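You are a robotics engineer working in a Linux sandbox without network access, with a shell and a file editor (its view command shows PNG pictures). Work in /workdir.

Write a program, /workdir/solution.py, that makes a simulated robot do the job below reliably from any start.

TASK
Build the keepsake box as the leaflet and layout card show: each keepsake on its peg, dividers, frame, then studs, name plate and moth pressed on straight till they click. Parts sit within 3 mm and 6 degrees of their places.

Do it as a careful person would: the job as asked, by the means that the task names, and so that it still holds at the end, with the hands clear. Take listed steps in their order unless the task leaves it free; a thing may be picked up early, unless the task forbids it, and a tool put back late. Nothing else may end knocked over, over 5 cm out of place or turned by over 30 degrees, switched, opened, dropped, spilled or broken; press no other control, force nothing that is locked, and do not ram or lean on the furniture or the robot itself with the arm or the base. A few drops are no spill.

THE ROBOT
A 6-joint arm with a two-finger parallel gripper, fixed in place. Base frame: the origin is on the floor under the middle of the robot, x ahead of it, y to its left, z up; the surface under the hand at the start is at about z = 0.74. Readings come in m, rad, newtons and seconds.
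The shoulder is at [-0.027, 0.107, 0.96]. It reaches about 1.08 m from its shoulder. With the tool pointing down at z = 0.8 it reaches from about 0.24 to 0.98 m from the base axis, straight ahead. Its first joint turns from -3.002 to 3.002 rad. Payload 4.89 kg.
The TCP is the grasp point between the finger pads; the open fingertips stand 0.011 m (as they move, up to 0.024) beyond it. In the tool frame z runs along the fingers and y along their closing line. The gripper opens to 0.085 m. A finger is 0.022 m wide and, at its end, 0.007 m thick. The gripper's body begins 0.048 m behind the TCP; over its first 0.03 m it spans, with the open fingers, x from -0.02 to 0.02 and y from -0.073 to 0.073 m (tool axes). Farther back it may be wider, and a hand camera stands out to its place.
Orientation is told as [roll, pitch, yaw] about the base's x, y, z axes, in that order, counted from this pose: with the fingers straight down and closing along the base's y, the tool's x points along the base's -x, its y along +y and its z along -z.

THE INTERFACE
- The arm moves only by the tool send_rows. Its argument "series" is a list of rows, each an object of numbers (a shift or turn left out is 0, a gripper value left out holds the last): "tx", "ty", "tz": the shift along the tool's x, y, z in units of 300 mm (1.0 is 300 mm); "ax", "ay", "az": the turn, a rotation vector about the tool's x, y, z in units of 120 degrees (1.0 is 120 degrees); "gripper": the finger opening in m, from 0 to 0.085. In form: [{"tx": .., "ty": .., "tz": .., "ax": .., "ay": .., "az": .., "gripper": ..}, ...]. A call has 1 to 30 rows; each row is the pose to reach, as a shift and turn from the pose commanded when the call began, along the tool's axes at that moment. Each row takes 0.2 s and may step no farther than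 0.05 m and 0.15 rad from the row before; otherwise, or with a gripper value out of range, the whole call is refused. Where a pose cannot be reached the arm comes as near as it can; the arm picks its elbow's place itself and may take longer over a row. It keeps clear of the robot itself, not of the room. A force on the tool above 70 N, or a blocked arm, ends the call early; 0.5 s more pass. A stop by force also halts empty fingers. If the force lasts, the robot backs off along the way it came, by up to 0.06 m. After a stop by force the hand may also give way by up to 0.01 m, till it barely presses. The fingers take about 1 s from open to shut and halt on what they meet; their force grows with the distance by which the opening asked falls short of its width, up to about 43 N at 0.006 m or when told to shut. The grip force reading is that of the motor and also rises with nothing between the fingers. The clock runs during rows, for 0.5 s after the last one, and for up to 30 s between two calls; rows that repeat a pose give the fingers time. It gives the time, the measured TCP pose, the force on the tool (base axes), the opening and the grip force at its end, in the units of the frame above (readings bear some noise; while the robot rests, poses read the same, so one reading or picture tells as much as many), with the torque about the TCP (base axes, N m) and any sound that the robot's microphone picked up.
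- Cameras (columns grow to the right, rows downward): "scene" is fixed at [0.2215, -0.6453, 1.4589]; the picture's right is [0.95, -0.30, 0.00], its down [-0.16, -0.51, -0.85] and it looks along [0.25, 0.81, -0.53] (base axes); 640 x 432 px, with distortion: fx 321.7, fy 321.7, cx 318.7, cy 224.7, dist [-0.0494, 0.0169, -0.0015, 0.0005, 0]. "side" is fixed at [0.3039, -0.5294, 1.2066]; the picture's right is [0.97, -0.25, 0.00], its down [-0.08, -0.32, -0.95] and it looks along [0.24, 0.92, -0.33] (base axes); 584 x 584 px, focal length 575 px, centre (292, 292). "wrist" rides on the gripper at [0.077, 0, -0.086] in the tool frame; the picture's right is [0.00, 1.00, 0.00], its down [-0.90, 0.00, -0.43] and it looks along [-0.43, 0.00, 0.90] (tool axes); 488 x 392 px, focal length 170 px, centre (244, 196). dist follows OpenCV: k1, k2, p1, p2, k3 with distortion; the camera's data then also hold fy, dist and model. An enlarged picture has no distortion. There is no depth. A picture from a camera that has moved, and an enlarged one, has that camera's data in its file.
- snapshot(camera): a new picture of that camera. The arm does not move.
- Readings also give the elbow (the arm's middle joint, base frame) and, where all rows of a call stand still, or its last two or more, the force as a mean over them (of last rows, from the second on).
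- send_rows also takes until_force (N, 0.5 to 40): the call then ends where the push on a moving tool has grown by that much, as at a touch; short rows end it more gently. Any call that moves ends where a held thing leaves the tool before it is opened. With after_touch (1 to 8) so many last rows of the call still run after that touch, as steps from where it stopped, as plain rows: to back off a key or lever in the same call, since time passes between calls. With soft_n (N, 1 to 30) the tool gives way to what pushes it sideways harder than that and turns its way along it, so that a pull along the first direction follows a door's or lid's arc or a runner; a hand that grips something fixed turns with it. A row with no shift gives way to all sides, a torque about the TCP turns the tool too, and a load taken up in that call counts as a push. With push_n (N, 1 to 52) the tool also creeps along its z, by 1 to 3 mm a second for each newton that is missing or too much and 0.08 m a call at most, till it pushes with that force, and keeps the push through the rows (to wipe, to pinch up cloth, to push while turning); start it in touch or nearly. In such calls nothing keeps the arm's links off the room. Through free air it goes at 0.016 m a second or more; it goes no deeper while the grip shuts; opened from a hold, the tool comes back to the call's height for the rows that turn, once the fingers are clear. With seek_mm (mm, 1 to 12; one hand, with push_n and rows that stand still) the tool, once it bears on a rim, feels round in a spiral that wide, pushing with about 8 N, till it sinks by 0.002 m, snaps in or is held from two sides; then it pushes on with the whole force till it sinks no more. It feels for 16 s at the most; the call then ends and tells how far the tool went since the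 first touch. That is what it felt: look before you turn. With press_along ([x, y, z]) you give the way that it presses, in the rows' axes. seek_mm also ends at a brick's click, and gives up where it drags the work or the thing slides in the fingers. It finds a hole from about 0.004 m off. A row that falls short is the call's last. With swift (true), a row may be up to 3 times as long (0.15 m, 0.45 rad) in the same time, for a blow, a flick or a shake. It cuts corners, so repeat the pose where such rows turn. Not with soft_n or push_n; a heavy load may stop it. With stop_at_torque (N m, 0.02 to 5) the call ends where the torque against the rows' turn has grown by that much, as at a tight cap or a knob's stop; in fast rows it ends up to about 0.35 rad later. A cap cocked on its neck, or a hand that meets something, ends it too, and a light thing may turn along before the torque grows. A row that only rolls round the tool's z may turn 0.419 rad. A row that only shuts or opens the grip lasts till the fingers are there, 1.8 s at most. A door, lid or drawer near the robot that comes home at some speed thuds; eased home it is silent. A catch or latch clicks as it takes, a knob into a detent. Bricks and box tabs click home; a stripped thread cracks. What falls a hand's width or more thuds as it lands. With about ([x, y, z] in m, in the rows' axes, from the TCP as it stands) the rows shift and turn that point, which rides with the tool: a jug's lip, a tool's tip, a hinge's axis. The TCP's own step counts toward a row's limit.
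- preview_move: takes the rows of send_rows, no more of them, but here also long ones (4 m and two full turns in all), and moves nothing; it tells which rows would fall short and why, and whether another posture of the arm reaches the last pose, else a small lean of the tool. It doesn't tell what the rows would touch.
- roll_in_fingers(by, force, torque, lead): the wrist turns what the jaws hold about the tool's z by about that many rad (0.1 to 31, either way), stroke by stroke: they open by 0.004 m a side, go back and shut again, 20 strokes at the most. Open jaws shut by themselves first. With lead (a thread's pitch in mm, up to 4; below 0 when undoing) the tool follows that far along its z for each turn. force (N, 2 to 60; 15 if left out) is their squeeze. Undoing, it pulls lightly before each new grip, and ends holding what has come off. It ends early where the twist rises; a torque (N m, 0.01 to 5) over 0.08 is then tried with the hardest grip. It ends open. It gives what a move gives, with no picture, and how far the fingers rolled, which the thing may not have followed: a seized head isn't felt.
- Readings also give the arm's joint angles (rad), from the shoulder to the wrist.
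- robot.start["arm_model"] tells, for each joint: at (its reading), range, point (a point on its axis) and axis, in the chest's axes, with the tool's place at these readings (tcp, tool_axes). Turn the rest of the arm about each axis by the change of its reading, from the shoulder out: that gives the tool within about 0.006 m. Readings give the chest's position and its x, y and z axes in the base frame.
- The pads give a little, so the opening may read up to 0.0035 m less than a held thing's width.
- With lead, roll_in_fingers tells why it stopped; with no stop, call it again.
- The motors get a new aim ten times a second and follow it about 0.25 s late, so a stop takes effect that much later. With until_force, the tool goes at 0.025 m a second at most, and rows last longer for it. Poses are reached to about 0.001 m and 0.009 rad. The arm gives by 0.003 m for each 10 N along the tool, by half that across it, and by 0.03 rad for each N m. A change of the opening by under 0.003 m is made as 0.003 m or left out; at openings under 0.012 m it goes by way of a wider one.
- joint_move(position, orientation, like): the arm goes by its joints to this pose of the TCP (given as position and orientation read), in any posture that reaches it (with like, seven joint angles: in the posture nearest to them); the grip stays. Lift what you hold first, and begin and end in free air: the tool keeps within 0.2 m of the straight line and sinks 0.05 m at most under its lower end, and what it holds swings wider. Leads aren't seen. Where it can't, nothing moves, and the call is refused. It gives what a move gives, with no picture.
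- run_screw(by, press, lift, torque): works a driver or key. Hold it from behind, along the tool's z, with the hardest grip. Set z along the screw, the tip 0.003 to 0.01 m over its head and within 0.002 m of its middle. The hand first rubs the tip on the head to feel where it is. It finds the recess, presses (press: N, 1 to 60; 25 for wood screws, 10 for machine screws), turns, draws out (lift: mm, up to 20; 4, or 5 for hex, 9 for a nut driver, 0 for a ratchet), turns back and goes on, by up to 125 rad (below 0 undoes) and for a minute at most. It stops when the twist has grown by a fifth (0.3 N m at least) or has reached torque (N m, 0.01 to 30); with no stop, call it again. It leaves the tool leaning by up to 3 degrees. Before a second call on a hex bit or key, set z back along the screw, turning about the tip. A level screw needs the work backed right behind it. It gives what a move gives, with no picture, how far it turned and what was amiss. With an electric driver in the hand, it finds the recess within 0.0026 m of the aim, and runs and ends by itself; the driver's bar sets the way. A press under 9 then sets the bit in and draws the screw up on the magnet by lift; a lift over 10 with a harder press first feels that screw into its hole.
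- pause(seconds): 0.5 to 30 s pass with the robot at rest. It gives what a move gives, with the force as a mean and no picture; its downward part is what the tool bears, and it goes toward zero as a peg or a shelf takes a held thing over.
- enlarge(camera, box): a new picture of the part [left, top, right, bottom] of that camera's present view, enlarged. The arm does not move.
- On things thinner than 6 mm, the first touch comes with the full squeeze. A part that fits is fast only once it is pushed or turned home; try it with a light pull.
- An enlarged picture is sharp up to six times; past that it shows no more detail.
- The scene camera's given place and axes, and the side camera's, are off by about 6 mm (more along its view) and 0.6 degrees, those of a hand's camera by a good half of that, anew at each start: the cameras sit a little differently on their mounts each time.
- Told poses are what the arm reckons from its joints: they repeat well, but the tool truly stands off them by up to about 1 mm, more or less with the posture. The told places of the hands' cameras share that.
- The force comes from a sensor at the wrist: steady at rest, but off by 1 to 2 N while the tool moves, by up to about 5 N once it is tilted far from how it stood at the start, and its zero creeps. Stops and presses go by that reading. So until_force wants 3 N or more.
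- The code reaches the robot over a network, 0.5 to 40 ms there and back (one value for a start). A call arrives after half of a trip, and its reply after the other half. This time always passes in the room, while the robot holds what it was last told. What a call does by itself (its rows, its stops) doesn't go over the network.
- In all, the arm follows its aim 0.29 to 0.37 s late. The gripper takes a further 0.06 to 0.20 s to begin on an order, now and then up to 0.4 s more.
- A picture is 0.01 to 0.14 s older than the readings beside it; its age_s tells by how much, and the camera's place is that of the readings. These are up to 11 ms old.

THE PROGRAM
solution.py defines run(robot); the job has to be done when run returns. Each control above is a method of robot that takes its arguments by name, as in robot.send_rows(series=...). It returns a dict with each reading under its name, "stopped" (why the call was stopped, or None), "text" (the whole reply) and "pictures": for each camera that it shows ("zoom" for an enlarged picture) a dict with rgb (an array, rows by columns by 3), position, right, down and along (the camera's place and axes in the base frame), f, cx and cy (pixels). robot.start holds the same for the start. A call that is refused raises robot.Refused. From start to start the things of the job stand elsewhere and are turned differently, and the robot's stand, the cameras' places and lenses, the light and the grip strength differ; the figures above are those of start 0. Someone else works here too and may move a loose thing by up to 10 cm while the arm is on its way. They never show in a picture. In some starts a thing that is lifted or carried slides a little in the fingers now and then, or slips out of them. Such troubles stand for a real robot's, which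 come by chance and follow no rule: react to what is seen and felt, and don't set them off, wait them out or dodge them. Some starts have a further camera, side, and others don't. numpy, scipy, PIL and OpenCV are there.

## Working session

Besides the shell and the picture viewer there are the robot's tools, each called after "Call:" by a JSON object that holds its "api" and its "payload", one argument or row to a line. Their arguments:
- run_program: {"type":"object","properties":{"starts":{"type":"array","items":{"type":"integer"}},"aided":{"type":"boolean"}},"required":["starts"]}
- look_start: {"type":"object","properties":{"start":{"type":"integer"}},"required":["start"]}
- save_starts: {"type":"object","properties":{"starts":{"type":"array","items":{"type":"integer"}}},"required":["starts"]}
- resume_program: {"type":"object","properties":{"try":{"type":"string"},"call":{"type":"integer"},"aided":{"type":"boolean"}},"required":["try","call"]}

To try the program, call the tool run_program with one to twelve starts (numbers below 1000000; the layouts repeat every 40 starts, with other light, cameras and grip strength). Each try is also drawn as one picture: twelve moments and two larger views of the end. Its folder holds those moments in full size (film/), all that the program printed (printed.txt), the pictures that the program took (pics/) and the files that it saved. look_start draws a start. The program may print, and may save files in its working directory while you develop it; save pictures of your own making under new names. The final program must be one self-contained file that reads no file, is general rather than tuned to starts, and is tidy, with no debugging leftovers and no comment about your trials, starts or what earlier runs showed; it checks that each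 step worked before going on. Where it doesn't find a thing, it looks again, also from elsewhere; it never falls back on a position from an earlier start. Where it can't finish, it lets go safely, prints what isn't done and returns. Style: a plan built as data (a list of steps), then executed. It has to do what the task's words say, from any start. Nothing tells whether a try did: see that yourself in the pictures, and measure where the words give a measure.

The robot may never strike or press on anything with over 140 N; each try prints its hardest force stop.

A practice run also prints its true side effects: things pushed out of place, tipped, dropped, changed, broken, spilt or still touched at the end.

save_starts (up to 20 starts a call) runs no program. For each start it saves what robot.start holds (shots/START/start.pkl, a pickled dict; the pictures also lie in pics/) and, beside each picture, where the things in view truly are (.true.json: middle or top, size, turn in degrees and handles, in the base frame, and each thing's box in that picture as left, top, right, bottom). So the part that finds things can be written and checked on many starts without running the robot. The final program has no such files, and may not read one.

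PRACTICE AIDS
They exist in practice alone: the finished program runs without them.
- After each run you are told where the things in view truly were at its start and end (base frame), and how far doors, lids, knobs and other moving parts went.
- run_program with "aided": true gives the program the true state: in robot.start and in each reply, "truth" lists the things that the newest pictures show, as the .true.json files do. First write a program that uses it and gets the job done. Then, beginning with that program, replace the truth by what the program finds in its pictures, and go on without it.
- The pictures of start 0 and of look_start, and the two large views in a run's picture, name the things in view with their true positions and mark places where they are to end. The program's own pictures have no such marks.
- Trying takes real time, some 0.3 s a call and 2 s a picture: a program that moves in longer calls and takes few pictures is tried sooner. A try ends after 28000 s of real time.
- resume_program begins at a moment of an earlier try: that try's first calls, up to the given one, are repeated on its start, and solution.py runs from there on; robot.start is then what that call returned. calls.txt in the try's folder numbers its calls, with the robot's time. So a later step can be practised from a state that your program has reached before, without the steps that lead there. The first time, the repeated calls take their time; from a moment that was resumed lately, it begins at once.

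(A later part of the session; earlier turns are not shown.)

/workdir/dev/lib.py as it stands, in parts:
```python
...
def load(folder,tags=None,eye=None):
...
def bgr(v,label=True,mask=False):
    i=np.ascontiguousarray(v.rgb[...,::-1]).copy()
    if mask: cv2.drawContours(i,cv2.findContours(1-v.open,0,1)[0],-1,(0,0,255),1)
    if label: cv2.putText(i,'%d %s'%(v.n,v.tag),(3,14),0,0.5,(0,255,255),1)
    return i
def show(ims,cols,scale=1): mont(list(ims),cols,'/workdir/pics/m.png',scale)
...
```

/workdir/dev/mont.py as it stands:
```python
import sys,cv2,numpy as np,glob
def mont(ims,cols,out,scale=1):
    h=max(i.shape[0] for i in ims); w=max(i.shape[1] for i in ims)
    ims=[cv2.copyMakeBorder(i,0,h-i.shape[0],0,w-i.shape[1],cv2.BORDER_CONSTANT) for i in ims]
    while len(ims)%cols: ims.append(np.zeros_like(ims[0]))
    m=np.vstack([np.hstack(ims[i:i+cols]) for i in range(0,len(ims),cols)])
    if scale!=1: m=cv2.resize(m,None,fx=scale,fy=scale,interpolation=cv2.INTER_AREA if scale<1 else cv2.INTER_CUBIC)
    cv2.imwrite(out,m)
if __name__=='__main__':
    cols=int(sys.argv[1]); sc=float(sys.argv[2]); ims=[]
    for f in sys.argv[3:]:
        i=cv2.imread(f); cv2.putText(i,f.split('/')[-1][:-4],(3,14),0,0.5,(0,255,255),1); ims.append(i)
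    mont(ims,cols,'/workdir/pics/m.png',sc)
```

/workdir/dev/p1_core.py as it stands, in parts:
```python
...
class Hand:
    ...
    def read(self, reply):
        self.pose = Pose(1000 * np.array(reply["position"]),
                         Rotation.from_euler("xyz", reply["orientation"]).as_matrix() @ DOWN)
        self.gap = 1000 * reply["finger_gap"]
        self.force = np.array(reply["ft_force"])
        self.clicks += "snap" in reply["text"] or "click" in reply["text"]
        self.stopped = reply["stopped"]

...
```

```bash
cd /workdir; cat dev/p8_build.py dev/shim.py dev/t_goon.py dev/build.sh dev/lg.sh dev/v.py dev/lib.py
```

```text
# ---------------------------------------------------------------- building

TRIES = 6


class Builder(Handler):
    """Carries out the steps of the plan."""

    def do(self, step):
        """Tries the step till it has worked; gives the last trouble if it never does."""
        last = None
        for _ in range(TRIES):
            try:
                part = self.find(step.kind)
                grip, seat = self.choose_grip(part, step.kind.poses_like(self.bench.box @ step.seat))
                self.pick(part, grip)
                if seat is None:
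                    self.set_aside()
                    continue
                self.bench.built.append(step.fit(self, seat))
                return None
            except Trouble as trouble:
                last = trouble
                print("%s: %s" % (step.kind.name, trouble))
                self.recover()
        return last

    def recover(self):
        """Gets the hand free and looks at what the trouble has left."""
        hand, bench = self.hand, self.bench
        point = np.r_[hand.pose.p[:2], bench.z]
        if self.held and hand.gap < self.grip.width - 2:
            self.held = None
        hand.ease()
        hand.move(within_reach(hand.aim.at_height(max(hand.aim.p[2], bench.z + 110))), step=15)
        bench.loose = [part for part in bench.loose if part.kind not in SMALL_KINDS]
        if self.held and self.held.kind in SMALL_KINDS:
            self.set_aside()
        elif self.held:
            self.put_back()
        else:
            self.look_round(point)

    def check_hold(self):
        """Measures how far the held part has slid down in the fingers."""
        part = self.carried()
        view = self.eye.close(np.r_[part.corners(6), part.corners(6) - 12 * Z])
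        seeds = [part.pose + -slid * Z for slid in range(0, 17, 2)]
        pose, share = best_fit([view], part.kind.shape, seeds, FREE[[2]], (1.0, 0.7))
        slid = part.pose.p[2] - pose.p[2]
        if abs(slid) > 1.5:
            self.held.pose = self.hand.pose.inv() @ pose
        if slid > 6:
            raise Trouble("it slid in the fingers")

    def aim_at_tip(self, seat, shape, height):
        """Brings the held part over a peg or pin, as the camera sees that. Gives the seat as measured."""
        tool = (seat + (height + 24) * Z) @ self.held.pose.inv()
        travel = self.travel_round if self.held.kind in CAPS else self.travel
        travel(tool + tool.R @ (4 - self.held.corners()[:, 0].max(), 0, 0))
        self.check_hold()
        tip = seat + height * Z
        view = self.eye.near(tip.p, 14)
        view.cover(self.carried().corners())
        found, share = best_fit([view], shape, around(tip, 1.5), SLIDE, (1.5, 0.8, 0.5))
        if share > 0.4 and apart(found.p, tip.p) < 3.5:
            seat += found.p - tip.p
        self.hand.settle((seat + (height + 10) * Z) @ self.held.pose.inv())
        return seat

    def lower(self, seat, force):
        """Lowers the held part toward the seat till it bears on something. Gives its height over the seat."""
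        self.hand.feel((seat + -4 * Z) @ self.held.pose.inv(), force)
        return self.carried().pose.p[2] - seat.p[2]

    def thread_on(self, seat, shape, height):
        """Puts the hole of the held part on a peg or pin, trying round about where it does not go on."""
        seat = self.aim_at_tip(seat, shape, height)
        for miss in np.array([0 * X, X, -X, Y, -Y]) @ self.hand.pose.R.T * 1.4:
            if self.lower(seat + miss, 5) < height - 3:
                return seat + miss
            self.hand.move(self.hand.aim + 6 * Z)
        raise Trouble("it does not go on")

    def confirm(self, kind, seat):
        """Looks whether a part of this kind sits at the seat, and gives it."""
        pose, share = self.measure(Part(kind, seat))
        if share < 0.3 or apart(pose.p, seat.p) > 2.5 or abs(wrap(pose.yaw - seat.yaw)) > 5 * DEG:
            raise Trouble("it is not seen in its place")
        return Part(kind, pose)

    def set_on_peg(self, seat):
        kind = self.held.kind
        seat = self.thread_on(seat, PEG, PEG_TOP - FLOOR)
        if self.carried().pose.p[2] - seat.p[2] > 1.5:
            self.lower(seat, 12)
        self.let_go()
        return self.confirm(kind, seat)

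    def rest_on_rim(self, seat):
        """Levels the held divider on the rim beside its grooves, and measures it and the box
        there. Gives the seat as measured."""
        hand, bench, held = self.hand, self.bench, self.held
        rest = seat @ Pose((0, 9, RIM - FLOOR))
        self.travel((rest + 18 * Z) @ held.pose.inv())
        if self.lower(rest + -3 * Z, 8) < -2:
            raise Trouble("it does not span the box")
        pose = self.carried().pose
        part = Part(held.kind, flat((*pose.p[:2], rest.p[2]), pose.yaw))
        view = self.eye.close(bench.box @ BOX_CORNERS)
        view.cover(part.corners(1.5))
        box, share = fit([view], BOX_RIM, bench.box, STAY_LEVEL, (3, 1.5, 1.0))
        if share > 0.5:
            box = box.at_height(bench.z)
            seat, bench.box = box @ bench.box.inv() @ seat, box
        along = part.pose.R[:, 0] * np.sign(part.pose.R[:, 0] @ hand.pose.R[:, 0])
        end = part.pose.p + held.kind.blocks[0].half[0] * along
        view = self.eye.close(end + np.array(list(product((-9, 9), (-9, 9), (0, 31)))))
        outline = Body(held.kind.shape.pieces, pitch=0.3)
        pose, share = fit([view], outline, part.pose, SLIDE, (3, 1.5, 0.7))
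        held.pose = hand.pose.inv() @ (pose if share > 0.5 else part.pose)
        return seat

    def slide_into_grooves(self, seat):
        hand, held = self.hand, self.held
        for along, across in ((0, 0), (0, 0), (0.7, 0), (-0.7, 0), (0, 0.6), (0, -0.6)):
            seat = self.rest_on_rim(seat)
            target = seat @ Pose((along, across, 0))
            hand.move(hand.aim + 5 * Z)
            hand.settle((target + (RIM - FLOOR + 4) * Z) @ held.pose.inv())
            if self.lower(target, 8) < 2:
                self.let_go()
                return Part(held.kind, seat)
            hand.move((target + (RIM + 22) * Z) @ held.pose.inv(), step=10)
        raise Trouble("it does not go into its grooves")

    def lay_on_pins(self, seat):
        hand, held = self.hand, self.held
        for _ in range(3):
            self.travel((seat + (PIN_TOP - RIM + 14) * Z) @ held.pose.inv())
            part = self.carried()
            pose, share = fit([self.eye.close(part.corners(10))], FRAME.shape, part.pose, FREE, (6, 3, 1.5, 0.8))
            if share > 0.4:
                held.pose = hand.pose.inv() @ pose
            hand.settle((seat + (PIN_TOP - RIM + 6) * Z) @ held.pose.inv())
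            if self.lower(seat, 10) < 5:
                self.let_go()
                return self.confirm(FRAME, seat)
        raise Trouble("it does not go down over the pins")

    def press_on(self, seat):
        """Sets the held cap on its pin, then presses it home with the shut fingertips."""
        hand, kind, clicks = self.hand, self.held.kind, self.hand.clicks
        seat = self.thread_on(seat, PIN, PIN_TOP - FRAME_TOP)
        self.let_go()
        part = self.confirm(kind, seat)
        top = Pose(seat.p + (kind.height + tip_length(0)) * Z, hand.aim.R)
        for _ in range(3):
            if hand.clicks == clicks:
                hand.move(top + 14 * Z)
                hand.grip(0)
                hand.feel(top + -3 * Z, 4)
                while hand.clicks == clicks and hand.force[2] < 52 and hand.aim.p[2] > top.p[2] - 36:
                    hand.move(hand.aim + -4 * Z)
                hand.move(top + 25 * Z, step=10)
        if hand.clicks == clicks:
            raise Stuck("it does not click")
        return part


@dataclass
class Step:
    """Take a part of this kind and fit it at this seat, which is given in the box's axes."""
    kind: Kind
    seat: Pose
    fit: callable


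CARD = {51: (REEL, THIMBLE, BEAD), 0: (PAWN, FLOWER, BELL), -51: (ACORN, PULL, BOBBIN)}
PLAN = [
    *(Step(kind, flat((x, y, FLOOR)), Builder.set_on_peg) for y, row in CARD.items() for x, kind in zip((-64, 0, 64), row)),
    *(Step(LONG, flat((0, y, FLOOR)), Builder.slide_into_grooves) for y in (25.5, -25.5)),
    *(Step(SHORT, flat((x, 0, FLOOR), np.pi / 2), Builder.slide_into_grooves) for x in (-32, 32)),
    Step(FRAME, flat((0, 0, RIM)), Builder.lay_on_pins),
    *(Step(STUD, flat((x, y, FRAME_TOP)), Builder.press_on) for y in (80, -80) for x in (-100, 100)),
    Step(PLATE, flat((0, -80, FRAME_TOP)), Builder.press_on),
    Step(MOTH, flat((0, 80, FRAME_TOP)), Builder.press_on),
]


def run(robot):
    builder = Builder(robot)
    builder.get_bearings()
    builder.survey()
    for number, step in enumerate(PLAN):
        trouble = builder.do(step)
        if trouble:
            print("Not done:", ", ".join(left.kind.name for left in PLAN[number:]))
            return
    builder.travel(builder.hand.aim.at_height(builder.bench.z + 250))
    print("The keepsake box is built.")


# ======== dev shim
import pickle as _pk, sys as _sys, time as _time, functools as _ft
_VIEWS=[]; _TAG=['']; _CALLS=[0]; _T=[0.0]; _STEP=['']
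np.set_printoptions(precision=2,suppress=True,linewidth=170)
def _log(*a):
    with open('log.txt','a') as f: print('[%d|%.0f]'%(_CALLS[0],_T[0]),*a,file=f)
def _dump(name,d):
    with open(name,'ab') as f: _pk.dump(d,f)
def _caller():
    f=_sys._getframe(2); out=[]
    while f and len(out)<2:
        if f.f_code.co_name not in ('close','near','wide','w','best_fit','<genexpr>','<dictcomp>','<listcomp>','_fit','_best','fine_fit'): out.append(f.f_code.co_name)
        f=f.f_back
    return '<'.join(out)
_vi=View.__init__
def _init(self,picture,hand,eye):
    _vi(self,picture,hand,eye); self.n=len(_VIEWS)
    _dump('views.pkl',dict(tag=_TAG[0] or _STEP[0]+' '+_caller(),pic={k:(cv2.imencode('.png',v)[1] if k=='rgb' else v) for k,v in picture.items()},p=hand.pose.p,R=hand.pose.R,gap=hand.gap,ep=eye.error.p,eR=eye.error.R))
    _VIEWS.append(1)
View.__init__=_init
def _name(shape):
    for k,v in globals().items():
        if v is shape or (isinstance(v,Kind) and v.shape is shape):
            if not k.startswith('_'): return k
_f0,_b0,_in=fit,best_fit,[0]
def _note(views,shape,seed,r):
    d=views[0].tool.R.T@(r[0].p-seed.p)
    _log('   fit v%d %s %s share %.2f d(tool) %s dyaw %.2f'%(views[0].n,_caller(),_name(shape),r[1],d,wrap(r[0].yaw-seed.yaw)/DEG),'up %.1f'%(np.arccos(np.clip(r[0].R[2,2],-1,1))/DEG) if r[0].R[2,2]<0.99999 else '')
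    _dump('fits.pkl',dict(v=views[0].n,shape=_name(shape),p=r[0].p,R=r[0].R,sp=seed.p,sR=seed.R,share=r[1],who=_caller()))
def _fit(views,shape,pose,*a,**k):
    r=_f0(views,shape,pose,*a,**k)
    if not _in[0]: _note(views,shape,pose,r)
    return r
def _best(views,shape,poses,*a,**k):
    _in[0]+=1
    try: r=_b0(views,shape,poses,*a,**k)
    finally: _in[0]-=1
    _note(views,shape,poses[0],r); return r
fit,best_fit=_fit,_best
class _Robot:
    def __init__(s,r): s.r=r; s.start=r.start; s.Refused=r.Refused
    def __getattr__(s,n):
        def w(**k):
            o=getattr(s.r,n)(**k); _CALLS[0]+=1; _T[0]=o.get('time_s',_T[0])
            if 'short' in o['text']: _log('   TEXT',o['text'][:400])
            if n=='send_rows' and (o['stopped'] or 'heard' in o['text'] or 'until_force' in k or abs(o['ft_force'][2])>3):
                _log('   rows',len(k['series']),{a:b for a,b in k.items() if a!='series'},'z %.1f'%(o['position'][2]*1000),'gap %.1f'%(o['finger_gap']*1000),'F',np.array(o['ft_force']),(o['stopped'] or '').replace('stopped in ','')[:32],o['text'][o['text'].find('heard'):][:40].split('\n')[0] if 'heard' in o['text'] else '')
            return o
        return w
def _wrap(cls,name,before=None,after=None):
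    if not hasattr(cls,name): return
    f=getattr(cls,name)
    @_ft.wraps(f)
    def w(self,*a,**k):
        if before: before(self,*a,**k)
        try: r=f(self,*a,**k)
        except Trouble as e:
            if not hasattr(e,'told'): e.told=1; _log('!! TROUBLE in',name,e)
            raise
        if after: after(self,r,*a,**k)
        return r
    setattr(cls,name,w)
def _state(s):
    _dump('state.pkl',dict(call=_CALLS[0],step=_STEP[0],blob=_pk.dumps(dict(box=(s.bench.box.p,s.bench.box.R),ep=s.eye.error.p,eR=s.eye.error.R,tone=s.bench.table_tone))))
def _b_do(s,step):
    _STEP[0]=step.kind.name.split()[0]; _log('== STEP',step.kind.name,step.seat.p,'real %.0f'%(_time.time()-_t0))
_t0=_time.time()
if 'Builder' in globals():
    _wrap(Builder,'do',_b_do,lambda s,r,st:_log('   ->',r, (s.bench.box.inv()@s.bench.built[-1].pose).p if s.bench.built else ''))
    _wrap(Builder,'get_bearings',after=lambda s,r:(_pk.dump(dict(p=s.bench.box.p,R=s.bench.box.R,ep=s.eye.error.p,eR=s.eye.error.R,tone=s.bench.table_tone),open('box2.pkl','wb')),_log('box',s.bench.box.p,s.bench.box.yaw/DEG,s.eye.error.p)))
    _wrap(Builder,'survey',after=lambda s,r:_log('survey',len(s.bench.blobs),'blobs',len(s.bench.boards)//2,'boards',s.bench.rack is not None,[p.kind.name for p in s.bench.loose]))
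    _wrap(Builder,'find',after=lambda s,r,*a:_log('  found',r.pose.p,'yaw %.1f up %.2f'%(r.pose.yaw/DEG,r.pose.R[2,2])))
    _wrap(Builder,'choose_grip',after=lambda s,r,*a:_log('  grip cost %.1f'%r[0].cost,r[0].pose.p,'lean %.0f'%(np.arccos(np.clip(-r[0].pose.R[2,2],-1,1))/DEG),'rock %.0f'%(r[0].rock/DEG),'play',r[0].play,'seat',r[1] is not None))
    _wrap(Builder,'pick',after=lambda s,r,*a:_log('  held gap %.1f'%s.hand.gap,s.held.pose.p,'nominal',s.grip.pose.inv().p))
    _wrap(Builder,'lower',after=lambda s,r,*a:_log('  lower -> %.1f'%r))
    for _n in ('set_aside','put_back','recover','look_round'): _wrap(Builder,_n,before=lambda s,*a,_n=_n,**k:_log('  ',_n))
    for _n in ('rest_on_rim','slide_into_grooves','lay_on_pins','press_on','check_hold','thread_on','confirm','travel','let_go'): _wrap(Builder,_n)
    _run=run
    def run(robot):
        _run(_Robot(robot)); _log('END real %.0f'%(_time.time()-_t0))
    def run(robot):
        b=Builder(_Robot(robot)); b.get_bearings(); b.survey()
        for step in PLAN:
            try: b.do(step)
            except Stuck as e: print('SKIP',step.kind.name,e); _log('SKIP',e)
            except Trouble as e: print('ABORT',e); break
        b.travel(b.hand.aim.at_height(b.bench.z+250)); _log('END real %.0f'%(_time.time()-_t0)); print('built',len(b.bench.built),'clicks',b.hand.clicks)
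#!/bin/bash
# build.sh [extra files]: concatenates the parts (and extras) into solution.py
cd /workdir/dev; cat p[0-9]_*.py "$@" > ../solution.py; python3 -m py_compile ../solution.py
#!/bin/bash
# lg.sh run start from-pattern lines
grep -v "search_rack\|recognise\|calibrate" /workdir/runs/$1_start$2/log.txt | awk -v p="$3" '$0~p{f=1} f' | sed -e 's/the force on the tool changed.*/FORCE/' -e 's/; the commanded pose.*//' -e 's/stopped in //' -e 's/  */ /g' | cut -c1-150 | head -${4:-30}
# v.py cols scale run:start:view[,view] ...   shows views with their logged fits
exec(open('/workdir/dev/lib.py').read())
def fits(f):
    out=[]
    with open(f+'/fits.pkl','rb') as h:
        while True:
            try: out.append(pickle.load(h))
            except EOFError: return out
def shp(n):
    s=globals()[n]; return s.shape if isinstance(s,Kind) else s
if __name__=='__main__':
    ims=[]
    for a in sys.argv[3:]:
        r,s,ids=a.split(':'); raw=ids.endswith('r'); ids=[int(i) for i in ids.strip('r').split(',')]; f=glob.glob(f'/workdir/runs/{r}_start{s}*')[0] if not os.path.isdir(f'/workdir/runs/{r}_start{s}') else f'/workdir/runs/{r}_start{s}'; F=fits(f)
        for v in load(f,ids):
            im=bgr(v,mask=False); G=[q for q in F if q['v']==v.n]
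            if G and ('recognise' in G[0]['who']): G=[max(G,key=lambda q:q['share'])]
            if not raw:
                for q in G:
                    if 'rack' in q['who'] and q['share']<0.4: continue
                    try:
                        for u in v.project(Pose(q['p'],q['R'])@shp(q['shape']).outline(v,Pose(q['p'],q['R']))[0]): cv2.circle(im,tuple(np.round(u*8).astype(int)),4,(0,255,0),-1,cv2.LINE_AA,3)
                    except Exception as e: pass
            ims.append(im)
    show(ims,int(sys.argv[1]),float(sys.argv[2]))
import glob,pickle,sys,os,json
for _f in sorted(glob.glob('/workdir/dev/p[0-9]_*.py')): exec(compile(open(_f).read(),_f,'exec'))
sys.path.insert(0,'/workdir/dev')
from mont import mont
np.set_printoptions(precision=2,suppress=True,linewidth=170)
class O: pass
def load(folder,tags=None,eye=None):
    out=[]; n=0
    with open(folder+'/views.pkl','rb') as f:
        while True:
            try: d=pickle.load(f)
            except EOFError: break
            n+=1
            if tags is not None and not (tags(n-1,d['tag']) if callable(tags) else (d['tag'] in tags or n-1 in tags)): continue
            h=O(); h.pose=Pose(d['p'],d['R']); h.gap=d['gap']; e=eye or O()
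            if eye is None: e.error=Pose(d['ep'],d['eR'])
            d['pic']['rgb']=cv2.imdecode(d['pic']['rgb'],1)
            v=View(d['pic'],h,e); v.tag=d['tag']; v.n=n-1; out.append(v)
    return out
def bgr(v,label=True,mask=False):
    i=np.ascontiguousarray(v.rgb[...,::-1]).copy()
    if mask: cv2.drawContours(i,cv2.findContours(1-v.open,0,1)[0],-1,(0,0,255),1)
    if label: cv2.putText(i,'%d %s'%(v.n,v.tag),(3,14),0,0.5,(0,255,255),1)
    return i
def show(ims,cols,scale=1): mont(list(ims),cols,'/workdir/pics/m.png',scale)
def old(run,idx):
    """views of the early experiments on start 0"""
    G=pickle.load(open(f'/workdir/runs/{run}_start0/geo.pkl','rb')); out=[]
    for i in idx:
        tag,pic,r=G[i]; rob=O(); rob.start=dict(r or G[0][2]); h=Hand(rob); e=O(); e.error=Pose((-1.57,1.51,-3.56+0.5),turn(np.array([-0.1,3.9,1.9])/1000))
        v=View(pic,h,e); v.tag=tag; v.n=i; out.append(v)
    return out
def grid(v,pose,size,cell,step=10,gain=1):
    sh=Sheet(pose,size,cell); c,ok=sh.draw(v); im=np.ascontiguousarray(np.clip(c*gain,0,255)[::-1,:,::-1].astype(np.uint8)); h,w=im.shape[:2]; o=im.copy()
    for x in np.arange(-1000,1000,step):
        u=int(round((w-1)/2+x/cell)); r=int(round((h-1)/2-x/cell))
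        cv2.line(o,(u,0),(u,h),(0,0,255) if x==0 else (255,255,0),1); cv2.line(o,(0,r),(w,r),(0,0,255) if x==0 else (255,255,0),1)
        cv2.putText(im,'%d'%x,(u+2,h-3),0,0.35,(0,255,255),1); cv2.putText(im,'%d'%x,(2,r-2),0,0.35,(0,255,255),1)
    return cv2.addWeighted(im,0.7,o,0.3,0)
def draw(im,v,shape,pose,col=(0,255,0)):
    for u in v.project(pose@shape.outline(v,pose)[0]): cv2.circle(im,tuple(np.round(u*8).astype(int)),6,col,-1,cv2.LINE_AA,3)
    return im
def getbox(f):
    b=pickle.load(open(f+'/box2.pkl','rb')); e=O(); e.error=Pose(b['ep'],b['eR']); return Pose(b['p'],b['R']),e
def truth(n):
    T={}
    for f in glob.glob(f'/workdir/shots/{n}/pics/*.true.json'):
        for t in json.load(open(f))['things']: T[(t['name'],tuple(t['centre']))]=t
    return [(t['name'].split()[-1] if 'divider' not in t['name'] else t['name'].split()[0],np.array(t['centre'])*1000,t['yaw']) for t in T.values()]
```

```bash
cd /workdir; nproc; cat runs/025*/printed.txt | cut -c1-600 | head -12; grep -h "left the tool\|held thing" runs/0{18,19,20,21,22,23}_start*/log.txt | grep TROUBLE | cut -c1-120 | head -30; ls runs | tail -5; du -sh runs
```

```text
2
time_s: 232.7
position: [0.5472, 0.4785, 0.7704]
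orientation: [0.002, -0.007, 0.529]
ft_force: [0.2, -0.4, 0.7]
mean force: [-0.91, -1.45, 6.17]
ft_torque: [0.08, -0.03, 0.01]
finger_gap: 0.0237
grasp_force: 43.2
joint angles: [0.579, 0.723, 0.0, 1.597, 2.327, 1.569, 0.051]
elbow: [0.2909, 0.16, 1.279]
joints allow a turn about the tool's z of: [2.967, -2.967]
the tool went since the first touch: [-0.0022, -0.0003, -0.0088]
[305|390] !! TROUBLE in pick a move was stopped: stopped in row 3: the held thing left the tool; the commanded pose is n
[363|474] !! TROUBLE in travel a move was stopped: stopped in row 5: the held thing left the tool; the commanded pose is
[363|445] !! TROUBLE in pick a move was stopped: stopped in row 3: the held thing left the tool; the commanded pose is n
[57|70] !! TROUBLE in travel a move was stopped: stopped in row 20: the held thing left the tool; the commanded pose is 
[276|350] !! TROUBLE in travel a move was stopped: stopped in row 7: the held thing left the tool; the commanded pose is
[644|883] !! TROUBLE in pick a move was stopped: stopped in row 3: the held thing left the tool; the commanded pose is n
[348|457] !! TROUBLE in pick a move was stopped: stopped in row 3: the held thing left the tool; the commanded pose is n
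[577|767] !! TROUBLE in travel a move was stopped: stopped in row 4: the held thing left the tool; the commanded pose is
[505|654] !! TROUBLE in travel a move was stopped: stopped in row 10: the held thing left the tool; the commanded pose i
[627|807] !! TROUBLE in travel a move was stopped: stopped in row 13: the held thing left the tool; the commanded pose i
[111|144] !! TROUBLE in thread_on a move was stopped: stopped in row 4: the held thing left the tool; the commanded pose
[417|526] !! TROUBLE in travel a move was stopped: stopped in row 4: the held thing left the tool; the commanded pose is
023_start8
023_start9
024_start0
024_start3
025_start0
2.7G	runsgrep: runs/021_start*/log.txt: No such file or directory
grep: runs/022_start*/log.txt: No such file or directory
```

```bash
cd /workdir; cat > /tmp/a.py <<'E'
exec(open('/workdir/dev/lib.py').read())
import glob
ims=[]
for r in ('020_start3','020_start4','023_start9','023_start1'):
    f='/workdir/runs/'+r
    V=load(f,lambda n,t:'look_round' in t)
    print(r,[(v.n,v.tag) for v in V][:8])
    ims+=[bgr(v) for v in V[:2]]
show(ims[:8],4,0.8)
E
python3 /tmp/a.py
```

```text
020_start3 [(31, 'reel look_round<recover'), (73, 'thimble look_round<set_aside'), (81, 'thimble look_round<set_aside'), (89, 'thimble look_round<set_aside'), (97, 'thimble look_round<set_aside'), (105, 'thimble look_round<set_aside'), (113, 'thimble look_round<set_aside')]
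020_start4 [(29, 'reel look_round<recover'), (33, 'reel look_round<recover'), (37, 'reel look_round<recover'), (41, 'reel look_round<recover'), (45, 'reel look_round<recover'), (49, 'reel look_round<recover'), (95, 'bell look_round<set_aside'), (109, 'acorn look_round<recover')]
023_start9 [(109, 'bobbin look_round<recover'), (148, 'stud look_round<recover'), (216, 'moth look_round<set_aside'), (224, 'moth look_round<set_aside'), (232, 'moth look_round<set_aside'), (240, 'moth look_round<set_aside')]
023_start1 [(74, 'flower look_round<set_aside'), (178, 'stud look_round<recover'), (208, 'name look_round<recover'), (217, 'name look_round<recover')]
```

View /workdir/pics/m.png

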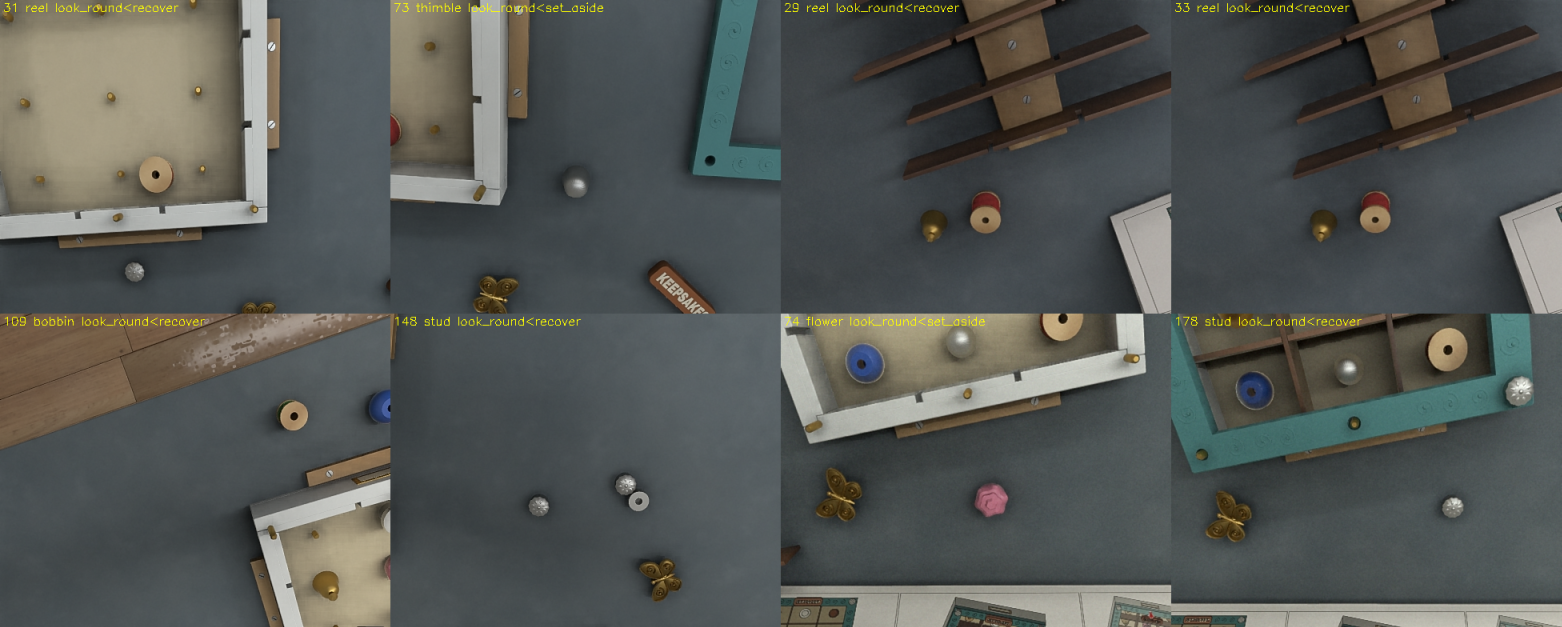

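```bash
cd /workdir; sed -n 12,24p runs/025*/printed.txt | cut -c1-400; cat dev/t_x.py | tail -12; df -h /workdir | tail -1
```

```text
the tool went since the first touch: [-0.0022, -0.0003, -0.0088]
chest position: [0.0001, 0.0001, 0.96]
chest axes: [[1.0, 0.0, 0.0], [0.0, 1.0, 0.0], [0.0,  [-2.4 -0.4 -8.9] [ 0.2 -0.4  0.7]
[-2.4 -0.4 -8.9] [ 0.1 -0.6  0.1]
[-2.1 -0.2 -6. ] [-0.7 -0.3 -0.8]

def run(robot):
    h=Hand(robot); p=h.pose.p
    r=robot.send_rows(series=[{'tz':0.0}]*5,push_n=8,seek_mm=3); h.read(r); print(r['text'][:520],h.pose.p-p,h.force)
    r=robot.send_rows(series=[{'tz':0.0}]*2); h.read(r); print(h.pose.p-p,h.force)
    r=robot.send_rows(series=[{'tz':-0.01}]*2); h.read(r); print(h.pose.p-p,h.force)
/dev/vda        252G  4.2G   78G   6% /
```

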